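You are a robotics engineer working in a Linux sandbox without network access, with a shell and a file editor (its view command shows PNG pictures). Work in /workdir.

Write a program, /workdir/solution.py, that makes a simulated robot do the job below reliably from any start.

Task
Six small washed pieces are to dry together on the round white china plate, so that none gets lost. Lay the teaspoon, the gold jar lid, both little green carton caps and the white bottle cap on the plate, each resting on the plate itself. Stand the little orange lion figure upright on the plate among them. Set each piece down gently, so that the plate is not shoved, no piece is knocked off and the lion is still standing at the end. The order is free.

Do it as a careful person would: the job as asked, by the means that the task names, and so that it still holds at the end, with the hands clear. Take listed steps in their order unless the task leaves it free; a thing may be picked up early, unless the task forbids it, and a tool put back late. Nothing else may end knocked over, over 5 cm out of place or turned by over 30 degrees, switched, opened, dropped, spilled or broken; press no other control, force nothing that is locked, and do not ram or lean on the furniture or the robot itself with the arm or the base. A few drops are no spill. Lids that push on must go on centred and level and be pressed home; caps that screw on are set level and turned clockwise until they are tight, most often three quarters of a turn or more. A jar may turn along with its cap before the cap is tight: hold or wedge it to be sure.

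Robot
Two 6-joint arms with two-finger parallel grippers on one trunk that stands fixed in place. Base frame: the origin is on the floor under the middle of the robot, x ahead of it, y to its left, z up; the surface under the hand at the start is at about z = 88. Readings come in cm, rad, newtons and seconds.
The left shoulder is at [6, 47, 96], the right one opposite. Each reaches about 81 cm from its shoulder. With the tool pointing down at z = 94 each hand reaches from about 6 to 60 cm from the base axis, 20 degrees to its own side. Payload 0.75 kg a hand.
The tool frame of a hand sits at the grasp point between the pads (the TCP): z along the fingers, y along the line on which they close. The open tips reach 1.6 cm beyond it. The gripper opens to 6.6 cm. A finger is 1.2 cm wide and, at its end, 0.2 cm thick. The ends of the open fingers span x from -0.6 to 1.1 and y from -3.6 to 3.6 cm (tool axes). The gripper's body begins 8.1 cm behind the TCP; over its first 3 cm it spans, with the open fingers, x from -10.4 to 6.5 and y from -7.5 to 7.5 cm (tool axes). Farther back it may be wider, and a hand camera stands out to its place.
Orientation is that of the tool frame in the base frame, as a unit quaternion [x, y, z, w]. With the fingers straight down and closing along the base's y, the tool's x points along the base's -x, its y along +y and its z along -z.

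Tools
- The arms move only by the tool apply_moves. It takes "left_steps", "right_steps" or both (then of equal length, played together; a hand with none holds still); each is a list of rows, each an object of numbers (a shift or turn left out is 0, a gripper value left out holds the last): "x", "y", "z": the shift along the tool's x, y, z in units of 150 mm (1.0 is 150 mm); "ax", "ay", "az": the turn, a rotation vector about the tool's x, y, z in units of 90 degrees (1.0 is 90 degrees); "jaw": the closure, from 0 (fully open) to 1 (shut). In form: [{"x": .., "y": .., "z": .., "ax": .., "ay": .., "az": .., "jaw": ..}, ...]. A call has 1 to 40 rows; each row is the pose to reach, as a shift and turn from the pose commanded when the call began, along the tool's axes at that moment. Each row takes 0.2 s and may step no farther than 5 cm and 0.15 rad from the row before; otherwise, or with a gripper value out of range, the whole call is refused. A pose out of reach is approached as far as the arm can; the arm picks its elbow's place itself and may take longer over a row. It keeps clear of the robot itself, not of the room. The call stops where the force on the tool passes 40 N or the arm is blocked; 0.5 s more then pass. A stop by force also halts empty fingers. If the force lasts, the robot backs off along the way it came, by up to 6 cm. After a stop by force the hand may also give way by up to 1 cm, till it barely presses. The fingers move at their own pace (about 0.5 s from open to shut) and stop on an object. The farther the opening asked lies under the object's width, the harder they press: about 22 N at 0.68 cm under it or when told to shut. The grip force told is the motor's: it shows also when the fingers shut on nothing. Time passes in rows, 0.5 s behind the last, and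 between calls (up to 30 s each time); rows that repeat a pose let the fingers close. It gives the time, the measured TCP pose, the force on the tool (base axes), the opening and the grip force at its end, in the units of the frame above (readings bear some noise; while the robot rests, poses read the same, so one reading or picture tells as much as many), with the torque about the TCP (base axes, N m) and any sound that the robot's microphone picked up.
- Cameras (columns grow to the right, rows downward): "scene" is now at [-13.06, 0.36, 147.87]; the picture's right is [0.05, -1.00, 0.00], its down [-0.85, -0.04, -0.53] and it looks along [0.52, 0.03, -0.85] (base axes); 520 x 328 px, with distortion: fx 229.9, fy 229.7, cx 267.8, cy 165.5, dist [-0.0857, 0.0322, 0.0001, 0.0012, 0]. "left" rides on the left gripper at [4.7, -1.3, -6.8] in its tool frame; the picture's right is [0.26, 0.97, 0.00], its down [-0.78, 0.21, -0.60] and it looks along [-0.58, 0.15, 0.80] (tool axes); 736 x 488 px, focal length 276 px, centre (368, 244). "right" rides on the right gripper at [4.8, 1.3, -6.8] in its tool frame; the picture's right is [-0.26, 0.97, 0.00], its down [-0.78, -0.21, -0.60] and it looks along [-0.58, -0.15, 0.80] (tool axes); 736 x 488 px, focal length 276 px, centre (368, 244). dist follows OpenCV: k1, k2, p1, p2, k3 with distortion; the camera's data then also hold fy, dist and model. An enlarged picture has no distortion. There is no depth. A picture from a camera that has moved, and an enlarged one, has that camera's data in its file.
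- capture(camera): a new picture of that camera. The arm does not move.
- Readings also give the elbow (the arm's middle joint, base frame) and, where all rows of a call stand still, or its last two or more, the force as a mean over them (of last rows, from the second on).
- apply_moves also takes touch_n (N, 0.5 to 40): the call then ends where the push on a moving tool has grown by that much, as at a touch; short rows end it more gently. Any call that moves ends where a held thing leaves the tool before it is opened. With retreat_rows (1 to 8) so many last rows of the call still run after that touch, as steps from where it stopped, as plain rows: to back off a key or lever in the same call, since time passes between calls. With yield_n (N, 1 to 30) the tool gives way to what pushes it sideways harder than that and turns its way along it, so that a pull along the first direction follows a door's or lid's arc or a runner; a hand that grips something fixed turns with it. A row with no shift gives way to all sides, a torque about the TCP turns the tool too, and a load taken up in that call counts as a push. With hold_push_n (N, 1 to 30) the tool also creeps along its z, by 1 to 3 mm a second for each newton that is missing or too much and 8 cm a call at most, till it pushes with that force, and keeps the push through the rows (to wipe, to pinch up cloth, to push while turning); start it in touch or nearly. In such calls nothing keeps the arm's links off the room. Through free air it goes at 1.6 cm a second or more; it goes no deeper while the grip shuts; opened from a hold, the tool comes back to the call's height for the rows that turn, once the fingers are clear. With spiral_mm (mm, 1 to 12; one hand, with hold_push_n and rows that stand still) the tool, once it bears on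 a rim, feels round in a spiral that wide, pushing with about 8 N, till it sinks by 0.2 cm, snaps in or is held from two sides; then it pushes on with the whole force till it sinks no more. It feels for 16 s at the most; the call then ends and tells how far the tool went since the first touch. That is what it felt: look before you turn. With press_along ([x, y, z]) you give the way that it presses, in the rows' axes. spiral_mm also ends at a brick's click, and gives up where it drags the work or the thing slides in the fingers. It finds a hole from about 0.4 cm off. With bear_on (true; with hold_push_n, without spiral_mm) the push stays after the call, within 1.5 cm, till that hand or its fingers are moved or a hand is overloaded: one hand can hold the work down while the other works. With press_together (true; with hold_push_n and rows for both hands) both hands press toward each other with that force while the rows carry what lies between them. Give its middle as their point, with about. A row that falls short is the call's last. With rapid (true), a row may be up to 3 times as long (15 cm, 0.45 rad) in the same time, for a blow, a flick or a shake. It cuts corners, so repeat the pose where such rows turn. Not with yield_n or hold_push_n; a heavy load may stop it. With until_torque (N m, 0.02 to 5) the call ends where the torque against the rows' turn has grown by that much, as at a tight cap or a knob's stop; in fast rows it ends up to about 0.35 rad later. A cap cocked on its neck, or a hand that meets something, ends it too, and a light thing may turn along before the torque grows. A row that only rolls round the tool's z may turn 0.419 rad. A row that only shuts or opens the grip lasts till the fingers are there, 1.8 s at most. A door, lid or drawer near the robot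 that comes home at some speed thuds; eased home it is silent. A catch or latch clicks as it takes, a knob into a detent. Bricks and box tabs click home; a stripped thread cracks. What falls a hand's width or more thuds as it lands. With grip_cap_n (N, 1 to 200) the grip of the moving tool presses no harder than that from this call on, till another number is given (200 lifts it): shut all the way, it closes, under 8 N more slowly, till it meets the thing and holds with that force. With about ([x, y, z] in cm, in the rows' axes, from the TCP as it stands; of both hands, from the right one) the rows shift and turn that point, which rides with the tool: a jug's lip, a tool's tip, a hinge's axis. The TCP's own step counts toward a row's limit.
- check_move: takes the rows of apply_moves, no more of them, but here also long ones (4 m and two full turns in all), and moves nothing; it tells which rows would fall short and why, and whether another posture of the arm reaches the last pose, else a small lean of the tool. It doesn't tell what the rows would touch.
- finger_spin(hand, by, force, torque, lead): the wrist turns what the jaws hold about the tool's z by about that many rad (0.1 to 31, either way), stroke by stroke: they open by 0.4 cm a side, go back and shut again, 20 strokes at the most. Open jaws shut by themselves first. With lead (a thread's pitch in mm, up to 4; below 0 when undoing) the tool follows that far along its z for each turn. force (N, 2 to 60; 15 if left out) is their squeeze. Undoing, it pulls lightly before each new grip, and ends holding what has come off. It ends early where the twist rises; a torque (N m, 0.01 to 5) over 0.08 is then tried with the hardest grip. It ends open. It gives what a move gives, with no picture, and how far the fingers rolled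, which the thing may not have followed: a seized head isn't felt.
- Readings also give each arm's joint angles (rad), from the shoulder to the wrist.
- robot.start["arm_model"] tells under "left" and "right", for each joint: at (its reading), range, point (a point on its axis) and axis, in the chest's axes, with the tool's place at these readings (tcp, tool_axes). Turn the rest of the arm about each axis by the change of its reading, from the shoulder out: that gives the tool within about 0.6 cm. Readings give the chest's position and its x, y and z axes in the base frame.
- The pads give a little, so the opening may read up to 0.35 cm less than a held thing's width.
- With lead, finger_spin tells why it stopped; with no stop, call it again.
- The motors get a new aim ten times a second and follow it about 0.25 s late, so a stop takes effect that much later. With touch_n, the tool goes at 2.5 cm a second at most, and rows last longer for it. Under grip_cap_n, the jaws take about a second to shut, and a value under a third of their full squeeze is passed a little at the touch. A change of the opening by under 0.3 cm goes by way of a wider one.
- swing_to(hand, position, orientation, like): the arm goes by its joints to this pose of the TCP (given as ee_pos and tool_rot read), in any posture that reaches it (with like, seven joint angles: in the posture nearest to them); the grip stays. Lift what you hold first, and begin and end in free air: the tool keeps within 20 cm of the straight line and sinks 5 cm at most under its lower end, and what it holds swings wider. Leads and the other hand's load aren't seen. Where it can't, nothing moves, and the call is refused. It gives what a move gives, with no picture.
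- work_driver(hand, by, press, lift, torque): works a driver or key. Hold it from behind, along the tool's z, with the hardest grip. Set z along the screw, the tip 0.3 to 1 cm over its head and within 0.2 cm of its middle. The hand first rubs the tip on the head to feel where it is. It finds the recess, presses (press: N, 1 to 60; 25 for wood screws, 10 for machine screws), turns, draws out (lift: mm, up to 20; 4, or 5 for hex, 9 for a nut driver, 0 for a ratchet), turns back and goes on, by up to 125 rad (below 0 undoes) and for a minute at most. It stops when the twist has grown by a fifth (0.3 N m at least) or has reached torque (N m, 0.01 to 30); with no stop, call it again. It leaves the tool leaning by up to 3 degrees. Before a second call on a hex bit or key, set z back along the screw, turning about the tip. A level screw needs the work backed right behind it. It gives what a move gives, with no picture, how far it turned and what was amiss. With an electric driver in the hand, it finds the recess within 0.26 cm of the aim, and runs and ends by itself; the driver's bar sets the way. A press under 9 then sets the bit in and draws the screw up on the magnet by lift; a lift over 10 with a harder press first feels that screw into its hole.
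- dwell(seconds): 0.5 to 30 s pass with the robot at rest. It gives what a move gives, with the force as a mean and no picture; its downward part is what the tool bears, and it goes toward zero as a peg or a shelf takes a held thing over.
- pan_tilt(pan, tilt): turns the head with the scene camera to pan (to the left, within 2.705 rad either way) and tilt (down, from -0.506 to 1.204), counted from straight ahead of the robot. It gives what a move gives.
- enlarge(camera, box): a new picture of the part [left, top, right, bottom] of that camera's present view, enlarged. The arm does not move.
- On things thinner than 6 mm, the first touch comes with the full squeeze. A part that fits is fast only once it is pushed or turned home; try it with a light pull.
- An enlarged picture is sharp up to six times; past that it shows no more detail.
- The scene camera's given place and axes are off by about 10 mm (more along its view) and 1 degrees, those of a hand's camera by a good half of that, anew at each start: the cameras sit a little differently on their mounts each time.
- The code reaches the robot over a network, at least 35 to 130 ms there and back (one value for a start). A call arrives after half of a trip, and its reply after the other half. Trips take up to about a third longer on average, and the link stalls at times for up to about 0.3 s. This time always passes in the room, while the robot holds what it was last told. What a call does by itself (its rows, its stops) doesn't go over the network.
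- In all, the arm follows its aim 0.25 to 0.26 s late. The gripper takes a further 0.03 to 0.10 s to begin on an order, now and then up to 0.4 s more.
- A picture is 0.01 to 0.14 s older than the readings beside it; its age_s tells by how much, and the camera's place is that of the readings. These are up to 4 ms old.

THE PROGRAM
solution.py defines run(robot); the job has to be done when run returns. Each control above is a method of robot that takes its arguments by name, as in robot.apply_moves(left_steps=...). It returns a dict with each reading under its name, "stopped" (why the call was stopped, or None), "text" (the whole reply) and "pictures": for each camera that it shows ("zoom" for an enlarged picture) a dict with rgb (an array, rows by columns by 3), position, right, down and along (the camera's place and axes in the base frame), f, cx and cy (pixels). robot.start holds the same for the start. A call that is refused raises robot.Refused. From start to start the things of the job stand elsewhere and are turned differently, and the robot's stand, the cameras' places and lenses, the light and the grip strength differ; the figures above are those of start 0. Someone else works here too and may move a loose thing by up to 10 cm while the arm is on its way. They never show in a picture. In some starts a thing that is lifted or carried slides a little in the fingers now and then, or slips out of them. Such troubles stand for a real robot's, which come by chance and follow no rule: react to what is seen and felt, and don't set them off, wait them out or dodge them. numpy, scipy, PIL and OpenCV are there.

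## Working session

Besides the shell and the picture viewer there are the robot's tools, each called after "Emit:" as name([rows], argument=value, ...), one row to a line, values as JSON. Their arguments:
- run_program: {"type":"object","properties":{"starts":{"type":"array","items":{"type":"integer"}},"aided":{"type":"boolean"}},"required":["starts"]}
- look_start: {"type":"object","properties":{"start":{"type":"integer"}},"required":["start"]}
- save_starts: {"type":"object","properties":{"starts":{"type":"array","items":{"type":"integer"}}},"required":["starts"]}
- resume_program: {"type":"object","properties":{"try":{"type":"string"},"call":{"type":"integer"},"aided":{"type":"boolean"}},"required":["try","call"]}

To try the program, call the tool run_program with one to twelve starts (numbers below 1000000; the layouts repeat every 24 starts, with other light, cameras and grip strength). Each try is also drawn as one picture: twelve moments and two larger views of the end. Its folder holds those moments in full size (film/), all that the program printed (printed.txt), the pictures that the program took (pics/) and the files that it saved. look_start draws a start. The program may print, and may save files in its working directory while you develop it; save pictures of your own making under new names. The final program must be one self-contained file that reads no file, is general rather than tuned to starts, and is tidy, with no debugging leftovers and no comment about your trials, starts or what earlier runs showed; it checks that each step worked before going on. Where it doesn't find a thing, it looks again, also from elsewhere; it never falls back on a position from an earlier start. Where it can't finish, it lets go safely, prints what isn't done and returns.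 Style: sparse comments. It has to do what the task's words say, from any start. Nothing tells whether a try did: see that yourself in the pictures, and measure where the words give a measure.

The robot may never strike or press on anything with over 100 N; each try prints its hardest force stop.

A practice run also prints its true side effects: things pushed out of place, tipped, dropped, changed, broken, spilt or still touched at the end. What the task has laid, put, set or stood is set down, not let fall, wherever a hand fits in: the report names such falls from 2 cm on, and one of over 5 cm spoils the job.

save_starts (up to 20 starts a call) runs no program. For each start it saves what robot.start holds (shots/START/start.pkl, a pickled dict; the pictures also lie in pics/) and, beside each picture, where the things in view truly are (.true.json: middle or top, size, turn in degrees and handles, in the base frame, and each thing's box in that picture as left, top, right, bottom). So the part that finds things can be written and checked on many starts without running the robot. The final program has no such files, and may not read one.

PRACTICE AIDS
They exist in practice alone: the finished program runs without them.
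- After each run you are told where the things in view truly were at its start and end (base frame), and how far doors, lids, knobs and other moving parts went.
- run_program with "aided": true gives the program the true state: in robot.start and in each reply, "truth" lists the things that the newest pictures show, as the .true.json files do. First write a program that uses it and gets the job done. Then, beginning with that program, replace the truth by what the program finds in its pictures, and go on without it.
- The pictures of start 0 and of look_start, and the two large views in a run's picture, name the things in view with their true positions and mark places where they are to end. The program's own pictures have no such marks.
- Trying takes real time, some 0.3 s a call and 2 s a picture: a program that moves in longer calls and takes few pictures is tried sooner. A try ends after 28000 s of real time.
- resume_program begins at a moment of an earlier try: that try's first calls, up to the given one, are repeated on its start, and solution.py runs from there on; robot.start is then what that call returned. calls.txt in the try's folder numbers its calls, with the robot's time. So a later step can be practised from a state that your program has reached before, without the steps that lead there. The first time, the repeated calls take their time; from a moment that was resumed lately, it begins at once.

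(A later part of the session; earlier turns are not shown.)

```bash
cd /workdir/src; cat d_find.py g_scene.py
```

```text
# Finding things in pictures

SEARCH = np.array([[20.0, -50.0], [73.0, 54.0]])
FIXED = 1e-3
SURE = 0.62


def robust_step(rows, residuals, scale, x, spread):
    """One Gauss-Newton step on pixel residuals, with a prior that keeps x within its spread."""
    weight = 0.5 / np.sqrt(1 + (residuals / scale) ** 2)
    A = np.vstack([rows * weight[:, None], np.diag(1 / spread)])
    return -np.linalg.solve(A.T @ A, A.T @ np.r_[residuals * weight, x / spread])


def refit(thing, shots, shift=(2, 2, FIXED), turn=(FIXED,) * 3, spans=(0.6, 0.3, 0.1), axes=np.eye(3)):
    """Shift and turn a thing, by about as much as allowed along the axes, until its outline lies
    on edges that are sought within the spans. Its score is the share of outline that does."""
    thing, x = replace(thing, score=0.0), np.zeros(6)
    for span in spans:
        found, seen, total = [], 0, 0
        for shot in shots:
            pixels = np.clip(span * shot.f / max(shot.depth(thing.middle()), 5), 2, 30)
            outline = shot.outline(thing.parts())
            X, uv, normals, count = shot.edges(*outline, thing.kind.channel, pixels)
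            found.append((shot, (X - thing.pos) @ thing.R, uv, normals, np.full(len(X), pixels / 3)))
            seen, total = seen + count, total + len(outline[0])
        scale = np.hstack([f[4] for f in found])
        if len(scale) < 6:
            return thing
        for _ in range(3):
            rows, residuals, pivot = [], [], thing.middle()
            for shot, own, uv, normals, _ in found:
                X = thing.pos + own @ thing.R.T
                r, g = shot.misfit(X, uv, normals)
                rows.append(np.c_[g @ axes, np.cross(X - pivot, g) @ axes])
                residuals.append(r)
            step = robust_step(np.vstack(rows), np.hstack(residuals), scale, x, np.r_[shift, turn])
            x += step
            Q = rot(axes @ step[3:])
            thing.pos, thing.R = pivot + axes @ step[:3] + Q @ (thing.pos - pivot), Q @ thing.R
    thing.score = (np.abs(np.hstack(residuals)) < 1.6 * scale).sum() / max(seen, 0.4 * total)
    return thing


def follow(thing, shots, spans=(0.6, 0.3, 0.1), rise=FIXED):
    """Fit a thing anew that may have slid a little on its support."""
    spin = 0.3 if thing.kind in (SPOON, LION) else FIXED
    return refit(thing, shots, (2, 2, rise), (FIXED, FIXED, spin), spans)


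def lion_pose(lion, shots, plate):
    """The lion on its foot, on its head or on its side, whichever suits the pictures."""
    def guesses(tilt, ways):
        attitudes = [rot(way * UP) @ rot([0, tilt, 0]) @ rot(roll * UP) for way in ways for roll in turns(8)]
        return [touching(Thing(LION, lion.grip() - R @ LION.grips[0], R), plate) for R in attitudes]

    standing = best(follow(guess, shots) for guess in guesses(0, [0]))
    if standing.score > 0.8:
        return standing
    upturned = best(follow(guess, shots, (1.5, 0.8, 0.4, 0.2, 0.1)) for guess in guesses(np.pi, [0]))
    rough = [refit(guess, shots, (2, 2, 0.5), (0.6,) * 3, (1.0, 0.5, 0.25)) for guess in guesses(1.45, turns(12))]
    rough.sort(key=lambda t: -t.score)
    lying = [refit(t, shots, (1, 1, 0.5), (0.4,) * 3, (0.4, 0.2, 0.1, 0.1)) for t in rough[:12]]
    return best([standing, upturned] + lying)


def any_guise(fit, piece, *arguments):
    """The best fit of a piece by any outline that it may show."""
    kinds = (WHITE, WHITE_SILHOUETTE, WHITE_HOLLOW) if piece.kind is WHITE else (piece.kind,)
    return replace(best(fit(replace(piece, kind=kind), *arguments) for kind in kinds), kind=piece.kind)


def piece_pose(piece, shots, plate):
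    """A piece that may lie askew or on top of another, seen from two sides."""
    level = resting(replace(piece, R=rot(piece.yaw() * UP)), plate)
    return best(any_guise(refit, guess, shots, (1, 1, 1), (0.3,) * 3, (0.9, 0.5, 0.25, 0.1))
                for guess in (piece, level, replace(level, pos=level.pos + UP)))


def close_pose(piece, shot, spans):
    """A piece under the hand. Little of the spoon shows there, and that tells nothing along its length."""
    if piece.kind is SPOON:
        return refit(piece, [shot], (0.1, 2, FIXED), (FIXED, FIXED, 0.3), spans + (0.3, 0.3), rot(piece.yaw() * UP))
    return any_guise(follow, piece, [shot], spans + (0.22, 0.1), 0.15)


def load_pose(load, shot, axes):
    """A held piece, which may have slid or swung between the pads; y is their closing line."""
    turn = (0.3,) * 3 if load.kind is LION else (0.03, 0.2, FIXED)
    return refit(load, [shot], (0.5, 0.15, 0.4), turn, (0.8, 0.4, 0.2, 0.1, 0.1), axes)


def coloured(shot, hues):
    hue, saturation, value = cv2.split(cv2.cvtColor(shot.rgb, cv2.COLOR_RGB2HSV))
    mask = (hue > hues[0]) & (hue < hues[1]) & (saturation > 0.52) & (value > 0.12) & (shot.hidden == 0)
    return cv2.morphologyEx(mask.astype(np.uint8), cv2.MORPH_OPEN, np.ones((3, 3), np.uint8))


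def blobs(shot, kind):
    """Middles of the patches that have a kind's colour and about its size."""
    for patch in cv2.findContours(coloured(shot, kind.hues), cv2.RETR_EXTERNAL, cv2.CHAIN_APPROX_SIMPLE)[0]:
        moments = cv2.moments(cv2.convexHull(patch))
        uv = np.array([moments["m10"], moments["m01"]]) / moments["m00"]
        pos = shot.ground(uv, COUNTER + kind.height / 2) - UP * kind.height / 2
        if shot.depth(pos) < 100:
            hull = cv2.convexHull(shot.project(pos + np.vstack(kind.parts)).astype(np.float32))
            if 0.3 < moments["m00"] / cv2.contourArea(hull) < 1.8:
                yield uv


def peaks(score, least, count):
    """Rows and columns of the highest local maxima."""
    cells = np.argwhere((score == cv2.dilate(score, np.ones((15, 15), np.uint8))) & (score > least))
    return sorted(map(tuple, cells), key=lambda cell: -score[cell])[:count]


def ring_score(rgb, valid, radius, blur=0.8):
    """How much each pixel looks like the middle of a bright disc, from -1 to 1."""
    grey = cv2.GaussianBlur(np.log(rgb.mean(2) + 0.05), (0, 0), blur)
    gy, gx = np.gradient(grey)
    gain = cv2.erode(valid.astype(np.float32), np.ones((5, 5), np.uint8)) / (np.hypot(gx, gy) + 0.012)
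    y, x = np.mgrid[-int(radius) - 3:int(radius) + 4, -int(radius) - 3:int(radius) + 4]
    r = np.hypot(x, y) + 1e-6
    band = np.exp(-0.5 * ((r - radius) / blur) ** 2)
    band /= band.sum() * r
    return -cv2.filter2D(gx * gain, -1, x * band) - cv2.filter2D(gy * gain, -1, y * band)


def grounded(shot, kind, uv, rise, plate, turn=(0, 0, 0)):
    """The resting thing whose point at `rise` along its axis is seen at a pixel."""
    thing = Thing(kind, shot.ground(uv, COUNTER + 1.0 + rise) - rise * rot(turn)[:, 2], rot(turn))
    for _ in range(3):
        thing = resting(thing, plate)
        point = thing.pos + rise * thing.R[:, 2]
        thing.pos = thing.pos + shot.ground(uv, point[2]) - point
    return thing


def fit_cap(cap, shot, plate):
    """A coloured cap or lid near a guess: flat if that suits, or else leaning on something or on its edge."""
    level = follow(cap, [shot])
    if level.score > 0.75:
        return level
    uv, rise = shot.project(cap.middle()), cap.kind.height / 2
    tilted = best(refit(grounded(shot, cap.kind, uv, rise, plate, tilt * flat(way)), [shot],
                        (2, 2, FIXED), (0.2,) * 3, (0.9, 0.5, 0.25, 0.1))
                  for tilt in (0.6, 1.5) for way in turns(8))
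    return tilted if tilted.score > max(level.score + 0.15, 0.7) else level


def plates(shot, former):
    rgb, valid, places = shot.top_view(SEARCH, COUNTER + 1.95, 0.25)
    near = apart(np.moveaxis(places, 2, 0), former.pos) < 11.5 if former else 1.0
    for cell in peaks(ring_score(rgb, valid, 39.9, 1.2) * near, 0.06, 4):
        plate = refit(Thing(PLATE, places[cell] - 1.95 * UP), [shot], (2, 2, 2))
        plate.pos = shot.ground(shot.project(plate.pos + 1.95 * UP), COUNTER + 1.95) - 1.95 * UP
        yield plate


def white_caps(shot, plate):
    rgb, valid, places = shot.top_view(SEARCH, COUNTER + 1.9, 0.15)
    upturned = np.minimum(-ring_score(rgb, valid, 8.3), 2 * ring_score(rgb, valid, 12.0))
    score = np.maximum(ring_score(rgb, valid, 11.3), upturned)
    plain = (rgb.min(2) > 0.45) & (rgb.min(2) > 0.75 * rgb.max(2))
    disc = cv2.getStructuringElement(cv2.MORPH_ELLIPSE, (19, 19)).astype(np.float32)
    score *= cv2.filter2D(plain.astype(np.float32), -1, disc / disc.sum()) > 0.9
    for cell in peaks(score, 0.2, 3):
        cap = any_guise(follow, grounded(shot, WHITE, shot.project(places[cell]), 1.77, plate), [shot], (0.3, 0.1))
        yield replace(cap, score=cap.score * min(1.0, score[cell] / 0.75))


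@lru_cache
def spoon_kernels(angle, step):
    """Filters, about the bowl's middle, for a bowl and a stem that stand out from each of their flanks."""
    y, x = np.mgrid[-48:49, -48:49] * step
    u, v = x * np.cos(angle) + y * np.sin(angle), y * np.cos(angle) - x * np.sin(angle)
    oval, stem = np.hypot(u / 2.25, v / 1.4), np.abs(u + 7.0) < 4.4
    parts = ((oval < 0.9, np.abs(oval - 1.5) < 0.15),
             (stem & (np.abs(v) < 0.3), stem & (np.abs(np.abs(v) - 1.1) < 0.3)))
    return [np.float32(inside / inside.sum() - flank / flank.sum())
            for inside, beside in parts for flank in (beside & (v > 0), beside & (v < 0))]


def spoon_score(spoon, shot):
    """How much of the handle and of the bowl stands out from both its flanks, in a plain surround."""
    x = np.r_[np.arange(-6.6, 2.1, 0.5), np.arange(3.3, 6.3, 0.5)]
    own, w = spoon_line(x)
    X, bowl = spoon.pos + own @ spoon.R.T, x > 3
    uv, scale = shot.project(X), shot.f / shot.depth(X).clip(1)
    across = (shot.project(X + 0.1 * spoon.R[:, 0]) - uv)[:, ::-1] * [1, -1]
    across /= np.linalg.norm(across, axis=1)[:, None] + 1e-9
    half = np.abs(((shot.project(X + np.outer(w, np.cross(UP, spoon.R[:, 0]))) - uv) * across).sum(1))
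    half = np.maximum(half, 0.5 * w * scale)
    beside = half[:, None] + np.outer(scale, [0.35, 0.6, 0.85, 1.1])
    inside = np.outer(np.where(bowl, 0.85 * half, half + 0.15 * scale), np.linspace(-1, 1, 9))
    line = uv[:, None] + np.hstack([-beside, inside, beside])[..., None] * across[:, None]
    value = shot.sample(shot.layer(steel), line)
    core, flank = np.sort(value[:, 4:13], 1), np.maximum(value[:, :4].min(1), value[:, 13:].min(1))
    clear = np.clip((np.where(bowl, core[:, 2], core[:, 7]) - flank - 0.05) / 0.07, 0, 1)
    seen = shot.shows(line).all(1) & (np.ptp(shot.sample(shot.rgb, uv[None])[0], axis=1) < 0.25)
    around = shot.project(spoon.pos + lathe([(1, 0)], 24) * [9, 3.5, 0] @ rot(spoon.yaw() * UP).T)[None]
    murky = (shot.sample(shot.rgb, around).max(2) < 0.5) & shot.shows(around)
    shares = [clear[seen & part].sum() / max((seen & part).sum(), 0.7 * part.sum()) for part in (bowl, ~bowl)]
    return min(shares) * (murky.mean() < 0.3)


def fit_spoon(spoon, shot, plate):
    """The spoon near a guess: at rest on the counter or the plate if that suits, or else askew."""
    def fit(guess, lean, spans):
        seen = refit(guess, [shot], (2, 2, FIXED), (lean, lean, 0.3), spans, rot(guess.yaw() * UP))
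        return replace(seen, score=spoon_score(seen, shot) * min(1.0, 0.4 + seen.score))

    level = spoon
    for spans in ((0.9, 0.5), (0.4, 0.25, 0.22)):
        uv = shot.project(level.pos + 1.1 * level.R[:, 2])
        level = fit(grounded(shot, SPOON, uv, 1.1, plate, level.yaw() * UP), FIXED, spans)
    if level.score > 0.75:
        return level
    askew = fit(spoon, 0.25, (0.9, 0.5, 0.25, 0.22))
    return askew if askew.score > level.score + 0.1 else level


def spoons(shot, plate, step=0.25):
    value, valid, places = shot.top_view(SEARCH, COUNTER + 0.9, step, steel)
    value = np.float32(np.where(valid, value, np.median(value[valid]) if valid.any() else 0))
    angles = turns(72)
    match = np.array([np.min([cv2.filter2D(value, -1, kernel) for kernel in spoon_kernels(angle, step)], 0)
                      for angle in angles])
    for cell in peaks(match.max(0), 0.03, 6):
        angle = angles[match[:, cell[0], cell[1]].argmax()]
        uv = shot.project(places[cell] - 4.7 * flat(angle))
        yield fit_spoon(grounded(shot, SPOON, uv, 0.9, plate, angle * UP), shot, plate)


def candidates(shot, kind, plate, avoid):
    if kind is PLATE:
        return list(plates(shot, plate))
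    if kind.hues:
        things = [grounded(shot, kind, uv, kind.height / 2, plate) for uv in blobs(shot, kind)]
    else:
        things = (spoons if kind is SPOON else white_caps)(shot, plate)
    things = [t for t in things if (t.pos[:2] > SEARCH[0] + 4).all() and (t.pos[:2] < SEARCH[1] - 4).all()
              and (shot.q is None or shot.depth(t.pos) < 35) and all(gap_between(t, other) > -1.0 for other in avoid)]
    if kind is LION:
        return [lion_pose(t, [shot], plate) for t in things]
    return [fit_cap(t, shot, plate) for t in things] if kind.hues else things


def track(thing, shots, plate):
    """The best sighting of a known thing near its last place. The spoon and the coloured caps,
    which may show faintly, earn more trust where they are expected."""
    if thing.kind is SPOON:
        seen = best(fit_spoon(thing, shot, plate) for shot in shots)
    else:
        seen = best(any_guise(follow, thing, [shot]) for shot in shots)
    expected = thing.kind in (SPOON, GREEN, GOLD) and thing.score > SURE and apart(seen.pos, thing.pos) < 1.5
    return replace(seen, score=np.sqrt(seen.score)) if expected else seen


def find(shots, kind, count, known=(), plate=None, avoid=()):
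    """The best distinct sightings of a kind; known things that are still in place come first."""
    tracked = [track(thing, shots, plate) for thing in known]
    sure = [t for t in tracked if t.score > 0.75]
    if len(sure) < count or len(sure) > 1 and apart(sure[0].pos, sure[1].pos) < 2.0:
        for shot in shots:
            if kind not in shot.sightings:
                shot.sightings[kind] = candidates(shot, kind, plate, avoid)
            tracked += shot.sightings[kind]
    chosen = []
    for thing in sorted(tracked, key=lambda t: (t not in sure, -t.score)):
        if thing.score > 0.45 and all(apart(thing.middle(), t.middle()) > 2.0 for t in chosen):
            chosen.append(thing)
    return chosen[:count]


def tall_things(shot):
    """The kitchen roll, known by its top and its dark core, the spray bottle, by its label,
    and the tap, by the edge of the sink."""
    rgb, valid, places = shot.top_view(SEARCH + [[15, 0], [8, 0]], COUNTER + ROLL.height, 0.25)
    score = np.minimum(2 * ring_score(rgb, valid, 22.4, 1.2), -ring_score(rgb, valid, 8.0, 1.2))
    found = [Thing(ROLL, places[cell] - ROLL.height * UP) for cell in peaks(score, 0.25, 1)]
    label = cv2.morphologyEx(coloured(shot, (10, 36.5)), cv2.MORPH_CLOSE, np.ones((7, 7), np.uint8))
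    for left, top, width, height, area in cv2.connectedComponentsWithStats(label)[2][1:]:
        foot = shot.ground(np.array([left + width / 2, top + height]), COUNTER + 1.0)
        if area * (shot.depth(foot) / shot.f) ** 2 > 24 and 45 < foot[0] < 73 and abs(foot[1]) < 45:
            found.append(Thing(BOTTLE, np.array([foot[0] + 2.9, foot[1], COUNTER]), rot(np.pi / 2 * UP)))
    rgb, valid, places = shot.top_view([[44, -55], [56, -15]], COUNTER, 0.5)
    sink = np.flatnonzero((np.percentile(rgb.max(2), 90, axis=1) < 0.3) & valid.all(1))
    return found + [Thing(TAP, np.array([57, places[row, 0, 1] - 17, COUNTER])) for row in sink[-1:]]


# The scene

class Scene:
    """What is known to be on the counter, and the head camera that watches it.
    Pieces that are out of sight stay in `unseen`, so that the arms still keep clear of them."""

    def __init__(self, robot):
        self.robot, self.eye = robot, HeadEye()
        self.plate = self.view = self.overview = None
        self.tall, self.pieces, self.unseen, self.tiles = [], [], [], []
        self.upset = set()

    def things(self, but=None):
        return [t for t in [self.plate] + self.tall + self.pieces + self.unseen if t not in (None, but)]

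    def aim(self, pan, tilt):
        self.robot.pan_tilt(pan=pan, tilt=tilt)
        self.view = Shot(self.robot.capture(camera="scene")["pictures"]["scene"], self.eye)

    def zoom(self, x, y, top):
        uv = self.view.project(box(x, y, (COUNTER, top), (2, 2, 2)))
        middle = (uv.min(0) + uv.max(0)) / 2
        half = (np.ptp(uv, axis=0) / self.view.size).max() * self.view.size / 2
        frame = np.r_[np.maximum(middle - half, 0), np.minimum(middle + half, self.view.size)]
        return Shot(self.robot.enlarge(camera="scene", box=frame.tolist())["pictures"]["zoom"], self.eye)

    def zoom_on_plate(self):
        x, y, _ = self.plate.pos
        shot = self.zoom((x - 21, x + 21), (y - 21, y + 21), COUNTER + 2)
        shot.mask_arms()
        return shot

    def look(self):
        self.overview = self.zoom((24, 70), (-38, 42), COUNTER + 27)
        self.tiles = [self.zoom((21, 70), (y - 20, y + 20), COUNTER + 2) for y in (28, 0, -27)]
        self.recognise()

    def recognise(self, close_shots=()):
        shots = self.tiles + list(close_shots)
        tall = tall_things(self.overview)
        self.tall = tall + [t for t in self.tall if all(t.kind is not u.kind for u in tall)]
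        self.plate = next(iter(find(shots, PLATE, 1, [self.plate] if self.plate else [])), None)
        known, self.pieces, self.unseen = self.pieces + self.unseen, [], []
        for kind, count in PIECES.items():
            before = [t for t in known if t.kind is kind]
            found = find(shots, kind, count, before, self.plate, self.tall)
            gone = [t for t in before if all(apart(t.middle(), u.middle()) > 2.0 for u in found)]
            self.pieces += found
            self.unseen += [replace(t, score=0.0) for t in gone[:count - sum(t.score > SURE for t in found)]]
        dev('seen', self)  # dev

    def complete(self):
        return self.plate is not None and sum(t.score > SURE for t in self.pieces) == sum(PIECES.values())

    def doubtful(self, piece, before):
        """Whether a piece may lie otherwise than it seems from one side."""
        known = any(t.kind is piece.kind and t.askew() == piece.askew()
                    and apart(t.pos, piece.pos) < (1.5 if t.kind is SPOON else 0.8) for t in before)
        if piece.kind is LION:
            return not known or piece.score < 0.7 or over_plate(piece, self.plate)
        crowded = any(gap_between(piece, t) < 0.5 for t in self.things(but=piece) if t.kind is not PLATE)
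        return not known and (crowded or piece.askew() or piece.kind in self.upset)

    def landmarks(self):
        return [t for t in self.pieces + [self.plate] if t and t.kind in (GREEN, WHITE, GOLD, PLATE) and t.score > SURE]

    def follow_plate(self, shots):
        """Find the plate anew, and take what lies on it along. Gives how far it has moved, or None."""
        found = find(shots, PLATE, 1, [self.plate], self.plate)
        if not found:
            return None
        shift = found[0].pos - self.plate.pos
        laid = [t for t in self.pieces + self.unseen if over_plate(t, self.plate)]
        self.plate = found[0]
        for piece in laid:
            piece.pos = piece.pos + shift
        if np.linalg.norm(shift) > 1.5 and any(track(t, shots, self.plate).score < SURE for t in laid):
            raise Trouble("the plate has been moved")
        return shift

    def done(self, piece):
        least = 0.2 if piece.kind in self.upset else -0.7
        return (self.plate is not None and within_plate(piece, self.plate) and not piece.askew()
                and all(gap_between(piece, t) > least for t in self.pieces if t is not piece))

    def undone(self):
        """The names of the pieces that are not seen to be where they belong."""
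        return [kind.name for kind, count in PIECES.items()
                for _ in range(count - sum(t.kind is kind and self.done(t) for t in self.pieces))]

    def bare(self, thing):
        """Whether there is plain, free counter under and around a thing, well back from the front edge."""
        X = np.vstack([[x, y, COUNTER] + np.r_[lathe([(0.5 * r, 0), (r + 1.5, 0), (r + 3, 0)], 10), [[-r - 6, 0, 0]]]
                       for x, y, r in thing.discs()])
        return (any(shot.sample(shot.rgb, shot.project(X)[None]).min() > 0.4 for shot in self.tiles)
                and all(gap_between(thing, t) > 3 for t in self.things()))
```

```bash
cd /workdir/src; cat f_arm.py c_things.py
```

```text
# Moving an arm

class Trouble(Exception):
    """A step did not work, and the counter has to be looked at anew."""


OPEN = 6.6
REACH, STRETCH = 57.3, 58.5
WRIST_BEND = 0.22, 2.14


class Arm:
    """One arm. A pose is x, y, z, heading, lean and roll of the true tool. Each joint follows its
    order only outside a band of friction and sag, which is allowed for and learnt on the way."""

    def __init__(self, robot, side):
        self.robot, self.side = robot, side
        self.sign = 1 if side == "left" else -1
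        self.chain = Chain(robot.start["arm_model"][side], np.array(robot.start["chest position"]))
        self.eye = HandEye(self.chain)
        self.home = np.array([25.0, 41.0 * self.sign, 113.0, -0.3 * self.sign, 0.0, 0.0])
        self.learnt = np.zeros((2, 6))
        self.pose, self.order, self.held = self.home.copy(), None, None
        self.jaw, self.lost_track = 0.0, True
        self.read(robot.start)

    def read(self, reply):
        self.q = np.array(reply[self.side + "_joint angles"])[JOINTS]
        self.gap = reply[self.side + "_finger_gap"]

    def where(self):
        return self.eye.tool(self.q)

    def measured(self):
        p, R = self.where()
        return np.r_[p, Rotation.from_matrix(R @ DOWN).as_euler("ZYX") * [1, -1, 1]]

    def picture(self):
        return self.robot.capture(camera=self.side)["pictures"][self.side]

    def look(self):
        return self.eye.shot(self.picture(), self.q, self.gap)

    def radial(self, p):
        return bearing(p[:2] - self.chain.shoulder[:2])

    def distance(self, p):
        return apart(p, self.chain.shoulder)

    def overreach(self, pose, reach=REACH):
        """How far the wrist would lie beyond its comfortable reach, and in which direction."""
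        wrist = pose[:3] - 20 * tool(*pose[3:])[:, 2] - self.chain.shoulder
        return np.hypot(*wrist[:2]) - np.sqrt(reach ** 2 - wrist[2] ** 2), flat(bearing(wrist))

    def drawn_in(self, pose, reach=REACH):
        excess, direction = self.overreach(pose, reach)
        return np.r_[pose[:3] - max(excess, 0.0) * direction, pose[3:]]

    def can_take(self, pose):
        """Whether a pose keeps off the joints' limits and off a straight wrist, which can't be steered."""
        guess = np.array([-self.radial(pose), 0.2, 1.3, 0.0, 1.5, wrap(pose[3] - self.radial(pose))])
        q = self.eye.joints(pose[:3], tool(*pose[3:]), guess)
        low, high = self.chain.range.T
        return q is not None and q[4] > WRIST_BEND[0] + 0.06 and np.all((q > low + 0.08) & (q < high - 0.08))

    def nearest(self, pose, q):
        """A pose, drawn in and leaning less if it has to be, and its joint angles near q."""
        for share in np.linspace(1, 0, 41):
            step = self.drawn_in(pose * [1, 1, 1, 1, share, 1], STRETCH)
            target = self.eye.joints(step[:3], tool(*step[3:]), q)
            if target is not None and WRIST_BEND[0] < target[4] < WRIST_BEND[1]:
                return step, target
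        raise Trouble(f"the {self.side} arm can't go there")

    def between(self, a, b, share):
        """A pose on the straight way from a to b, the wrist rolling evenly."""
        pose = a + share * (b - a)
        twists = [wrap(end[3] - self.radial(end)) for end in (a, b)]
        pose[3] = self.radial(pose) + twists[0] + share * (twists[1] - twists[0])
        return pose

    def band(self, q):
        """Joint angle less order for each joint while it rises and while it falls."""
        reach = self.distance(self.chain.forward(q)[3][4])
        middle = np.array([0, 0.52 * reach, 7, 0, 2.5, 0]) / 1000
        half = np.array([3, 0.42 * reach, 8, 2.5, 3, 3]) / 1000
        rising, falling = np.array([middle - half, middle + half]) + self.learnt
        return rising, np.maximum(falling, rising)

    def send(self, orders, **options):
        path = [self.order]
        for order in orders:
            (p0, R0), (p1, R1) = (self.chain.forward(o)[:2] for o in (path[-1], order))
            steps = 1 + int(max(np.linalg.norm(p1 - p0) / 4.6, np.linalg.norm(rotvec(R0.T @ R1)) / 0.14))
            path += list(np.linspace(path[-1], order, steps + 1)[1:])
        for k in range(1, len(path), 40):
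            p0, R0 = self.chain.forward(self.order)[:2]
            rows = []
            for order in path[k:k + 40]:
                p, R = self.chain.forward(order)[:2]
                values = np.r_[R0.T @ (p - p0) / 15, rotvec(R0.T @ R) / (np.pi / 2), self.jaw]
                rows.append(dict(zip(("x", "y", "z", "ax", "ay", "az", "jaw"), values.tolist())))
            try:
                reply = self.robot.apply_moves(**{self.side + "_steps": rows}, **options)
            except self.robot.Refused as refusal:
                self.pose = self.measured()
                raise Trouble(f"a move of the {self.side} arm was refused: {refusal}")
            self.read(reply)
            self.order = order
            if reply["stopped"] or "out of reach" in reply["text"]:
                self.order, self.pose, self.lost_track = self.q, self.measured(), True
                raise Trouble(f"the {self.side} arm fell short: {reply['stopped'] or 'out of reach'}")

    def glide(self, *poses, pace=2.5):
        """Go through the poses, easing in and out of each. Gives what is left to go."""
        q, lag, orders = self.q, self.q - self.order, []
        start = np.r_[self.where()[0], self.pose[3:]]
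        for pose in poses:
            turn = np.abs(self.between(start, pose, 1e-3) - self.between(start, pose, 0))[3:].sum() * 1e3
            n = 2 + int(1.5 * max(np.linalg.norm(pose[:3] - start[:3]) / pace, turn / 0.1))
            for t in np.arange(1, n + 1) / n:
                step, target = self.nearest(self.between(start, pose, t * t * (3 - 2 * t)), q)
                rising, falling = self.band(target)
                lag = np.clip(lag - 8 * (target - q), rising, falling)
                q = target
                orders.append(q - lag)
            start = pose
        self.pose = step
        self.send(orders + orders[-1:])
        slid = np.array([lag == rising, lag == falling]) * [0.3, 0.4, 0.3, 0, 0, 0]
        self.learnt += slid * np.clip(self.q - q, -0.01, 0.01)
        self.learnt = np.clip(self.learnt, -0.015, 0.015)
        dev('glide', self.side, self.pose[:3] - self.where()[0], (self.q - q) * 1000, self.learnt * 1000)  # dev
        return self.pose[:3] - self.where()[0]

    def settle(self, pose, across, other, tries=4):
        """Go to a pose, to within `across` along the fingers' closing line and `other` otherwise."""
        for _ in range(tries):
            error = np.abs(self.glide(pose, pace=1.5) @ tool(pose[3]))
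            if np.all(error < [other, across, other]):
                break

    def sink(self, z, step):
        """Lower the tool to a height in small steps, or until it comes to rest on something.
        Gives how much is left to go."""
        lag, R, q, least = self.q - self.order, tool(*self.pose[3:]), self.q, 0.0
        self.pose[2] = self.where()[0][2]
        stall = max(0.35, self.distance(self.pose) ** 2 / 5500)
        for aim in [*np.arange(self.pose[2] - step, z + 0.05, -step), z, z - 0.15]:
            target = self.eye.joints(np.r_[self.pose[:2], aim], R, q)
            if target is None or self.pose[2] < z + 0.1:
                break
            rising, falling = self.band(target)
            lag, q = np.clip(lag - 30 * (target - q), np.minimum(rising, lag), np.maximum(falling, lag)), target
            self.send([q - lag] * 2)
            self.pose[2] = self.where()[0][2]
            dev('sink', self.side, aim - z, self.pose[2] - z)  # dev
            least = min(least, self.pose[2] - aim)
            if self.pose[2] - aim > least + stall:
                break
        return self.pose[2] - z

    def relax(self):
        """Take the strain off the joints, so that the tool stays where it is."""
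        self.send([self.q - np.mean(self.band(self.q), 0)])

    def set_gap(self, gap, **options):
        self.jaw = float(np.clip(1 - gap / OPEN, 0, 1))
        self.send([self.order] * 2, **options)

    def grips(self, kind):
        return 0.45 * kind.width < self.gap < kind.width + 1.1

    def go_home(self):
        """Swing to the resting pose, which also makes the order known again."""
        p, R = self.home[:3], tool(*self.home[3:])
        self.read(self.robot.swing_to(hand=self.side, position=p.tolist(),
                                      orientation=Rotation.from_matrix(R).as_quat().tolist()))
        self.order, self.pose, self.lost_track = self.chain.inverse(p, R, self.q), self.home.copy(), False


# The things on the counter

@dataclass(eq=False)
class Kind:
    """A sort of thing. Its outline is that of the convex `parts` and shows in the colour `channel`;
    `discs` (offset along x, radius) cover its footprint; `body` holds points on its outside.
    It is gripped at one of `grips`, where it is `width` wide, with the tips `depth` beyond that point."""
    name: str
    height: float
    discs: list
    parts: list = None
    channel: object = BRIGHT
    hues: tuple = None
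    body: np.ndarray = None
    grips: list = None
    width: float = 0.0
    depth: float = 0.0


def ball(radii, centre, n=160):
    k = np.arange(n) + 0.5
    z = 1 - 2 * k / n
    r = np.sqrt(1 - z * z)
    return np.c_[r * np.cos(2.4 * k), r * np.sin(2.4 * k), z] * radii + centre


def lion_parts():
    mane = [ball(0.57, [1.42 * np.sin(t), 0.32, 2.28 + 1.43 * np.cos(t)])
            for t in np.linspace(-2.09, 2.09, 7)]
    return [lathe([(1.0, 0), (1.0, 1.5)]), ball([1.62, 1.27, 1.56], [0, 0, 2.33], 400)] + mane


SPOON_PROFILE = np.array([(-7.0, 0.32, 0.13), (-6.3, 0.46, 0.2), (-4.7, 0.3, 0.3), (-2.0, 0.22, 0.83),
                          (1.1, 0.15, 1.33), (2.4, 0.17, 1.33), (3.3, 1.0, 0.8), (4.5, 1.3, 0.8), (6.3, 0.9, 0.8)])
SPOON_BALANCE = 1.5


def spoon_line(x):
    """Points on the spoon's middle line, and its half width there."""
    width, z = (np.interp(x, SPOON_PROFILE[:, 0], SPOON_PROFILE[:, k]) for k in (1, 2))
    return np.c_[x, 0 * x, z], width


def spoon_parts():
    sections = [box((x, x), (-w, w), (z - 0.07, z + 0.07), (1, 2, 2)) for x, w, z in SPOON_PROFILE[:6]]
    bowl = lathe([(1.0, 1.05), (0.5, 0.35), (0.1, 0.0)], 32)
    bowl[:, 1:] *= 1 - 0.1 * bowl[:, :1]
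    bowl = bowl * [2.3, 1.37, 1] + [4.75, 0, 0]
    return [np.vstack(pair) for pair in zip(sections, sections[1:])] + [bowl]


PLATE = Kind("plate", 2.0, [(0, 10.0)], [lathe([(9.97, 1.93), (9.97, 1.98)], 72)])
ROLL = Kind("kitchen roll", 23.0, [(0, 5.7)])
BOTTLE = Kind("spray bottle", 27.0, [(-2.7, 3.4), (0, 3.4), (2.7, 3.4)])
TAP = Kind("tap", 30.0, [(-8, 5.0), (0, 5.0), (8, 5.0)])
GOLD = Kind("gold jar lid", 1.4, [(0, 3.05)], [lathe([(2.96, 0), (2.92, 1.27), (2.72, 1.35)])],
            channel=mix(0.7, 0.7, -1.4), hues=(36.5, 62), body=lathe([(3.0, 0), (3.0, 1.4), (0, 0)], 20),
            grips=[(0, 0, 0.85)], width=6.0, depth=0.6)
GREEN = Kind("green carton cap", 1.1, [(0, 1.35)], [lathe([(1.3, 0), (1.26, 0.92), (1.09, 1.07)])],
             channel=mix(-1, 2, -1), hues=(85, 165), body=lathe([(1.3, 0), (1.3, 1.1)], 16),
             grips=[(0, 0, 0.75)], width=2.6, depth=0.5)
WHITE = Kind("white bottle cap", 1.8, [(0, 1.7)], [lathe([(1.69, 1.77)])],
             channel=EITHER, body=lathe([(1.7, 0), (1.7, 1.8)], 16),
             grips=[(0, 0, 1.1)], width=3.4, depth=0.8)
WHITE_SILHOUETTE = replace(WHITE, parts=[lathe([(1.69, 0.05), (1.69, 1.77)])], channel=BRIGHT)
WHITE_HOLLOW = replace(WHITE, parts=[lathe([(1.28, 1.77)])], channel=DARK)
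SPOON = Kind("teaspoon", 1.4, [(x, 0.6) for x in np.arange(-6.4, 3, 1.2)] + [(4.0, 1.45), (5.5, 1.45)],
             spoon_parts(), channel=steel,
             body=np.vstack([spoon_line(np.arange(-7, 2.5, 0.3))[0] - 0.1 * UP, spoon_parts()[-1][::2]]),
             grips=spoon_line(np.array([-0.3, -1.7, 1.2, -3.0]))[0], width=0.5, depth=0.8)
LION = Kind("lion", 4.2, [(0, 1.9)], lion_parts(), channel=mix(1, 0, -1), hues=(14, 36.5),
            body=np.vstack([lathe([(1.0, 0)], 16), ball(1.62, [0, 0, 2.35], 80)]),
            grips=[(0, 0, 2.33)], width=3.4, depth=1.3)
PIECES = {GOLD: 1, SPOON: 1, GREEN: 2, WHITE: 1, LION: 1}


@dataclass(eq=False)
class Thing:
    """A thing with the middle of its foot at `pos`; `score` tells how well it was seen."""
    kind: Kind
    pos: np.ndarray
    R: np.ndarray = field(default_factory=lambda: np.eye(3))
    score: float = 0.0

    def parts(self):
        return [self.pos + part @ self.R.T for part in self.kind.parts]

    def body(self):
        return self.pos + self.kind.body @ self.R.T

    def middle(self):
        return self.pos + self.R[:, 2] * self.kind.height / 2

    def grip(self, k=0):
        return self.pos + self.R @ self.kind.grips[k]

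    def top(self):
        return np.vstack(self.parts())[:, 2].max() if self.kind.parts else self.pos[2] + self.kind.height

    def yaw(self):
        return bearing(self.R[:, 0])

    def tilt(self):
        return np.arccos(np.clip(self.R[2, 2], -1, 1))

    def askew(self):
        return self.kind is not SPOON and self.tilt() > 0.45

    def fallen(self):
        return self.kind is LION and self.askew()

    def upturned(self):
        return self.tilt() > 2.7

    def way(self):
        """The bearing of a long or tilted piece, which is gripped across it; None for a round one."""
        if self.askew() and not self.upturned():
            return bearing(self.R[:, 2])
        return self.yaw() if self.kind is SPOON else None

    def discs(self):
        """The footprint as rows of x, y and radius."""
        x, r = np.array(self.kind.discs).T
        return np.c_[self.middle()[:2] + x[:, None] * self.R[:2, 0], r + 0.4 * self.fallen()]


def best(things):
    return max(things, key=lambda thing: thing.score)


def gap_between(a, b):
    a, b = a.discs(), b.discs()
    return (np.linalg.norm(a[:, None, :2] - b[:, :2], axis=2) - a[:, 2:] - b[:, 2]).min()


def dish(r):
    """Height of the plate's inside at a distance from its middle."""
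    return COUNTER + np.interp(r, [6.3, 10.0], [0.62, 1.97])


def surface(X, plate):
    """Height of the plate or of the counter under points."""
    r = np.linalg.norm(X[:, :2] - plate.pos[:2], axis=1) if plate else np.full(len(X), np.inf)
    return np.where(r < 10, dish(r), COUNTER)


def over_plate(thing, plate):
    return plate is not None and apart(thing.middle(), plate.pos) < 9.8


def within_plate(thing, plate, margin=0.0):
    discs = thing.discs()
    return (np.linalg.norm(discs[:, :2] - plate.pos[:2], axis=1) + discs[:, 2]).max() < 10.0 - margin


def touching(thing, plate):
    """The thing raised or lowered until it just meets what is under it."""
    X = thing.body()
    leans = thing.kind is SPOON or thing.askew() and not thing.fallen()
    support = plate if leans or over_plate(thing, plate) else None
    return replace(thing, pos=thing.pos + UP * (surface(X, support) - X[:, 2]).max())


def resting(thing, plate):
    """The thing as it comes to rest from level, following the slope of the plate."""
    if thing.askew():
        return touching(thing, plate)
    way, slope = flat(thing.yaw()), 0.0
    if thing.kind is SPOON:
        slopes, (x, _, z) = np.linspace(-0.5, 0.5, 201), SPOON.body.T
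        under = surface(thing.pos + SPOON.body @ rot(thing.yaw() * UP).T, plate) - z
        slope = slopes[(under - np.outer(slopes, x - SPOON_BALANCE)).max(1).argmin()]
    elif over_plate(thing, plate):
        way, r = flat(bearing(thing.pos - plate.pos)), apart(thing.pos, plate.pos)
        foot = 1.0 if thing.kind is LION else thing.kind.width / 2
        slope = (dish(r + foot) - dish(r - foot)) / (2 * foot)
    R = rot(np.arctan(slope) * np.cross(way, UP)) @ rot(thing.yaw() * UP)
    return touching(replace(thing, R=R), plate)
```

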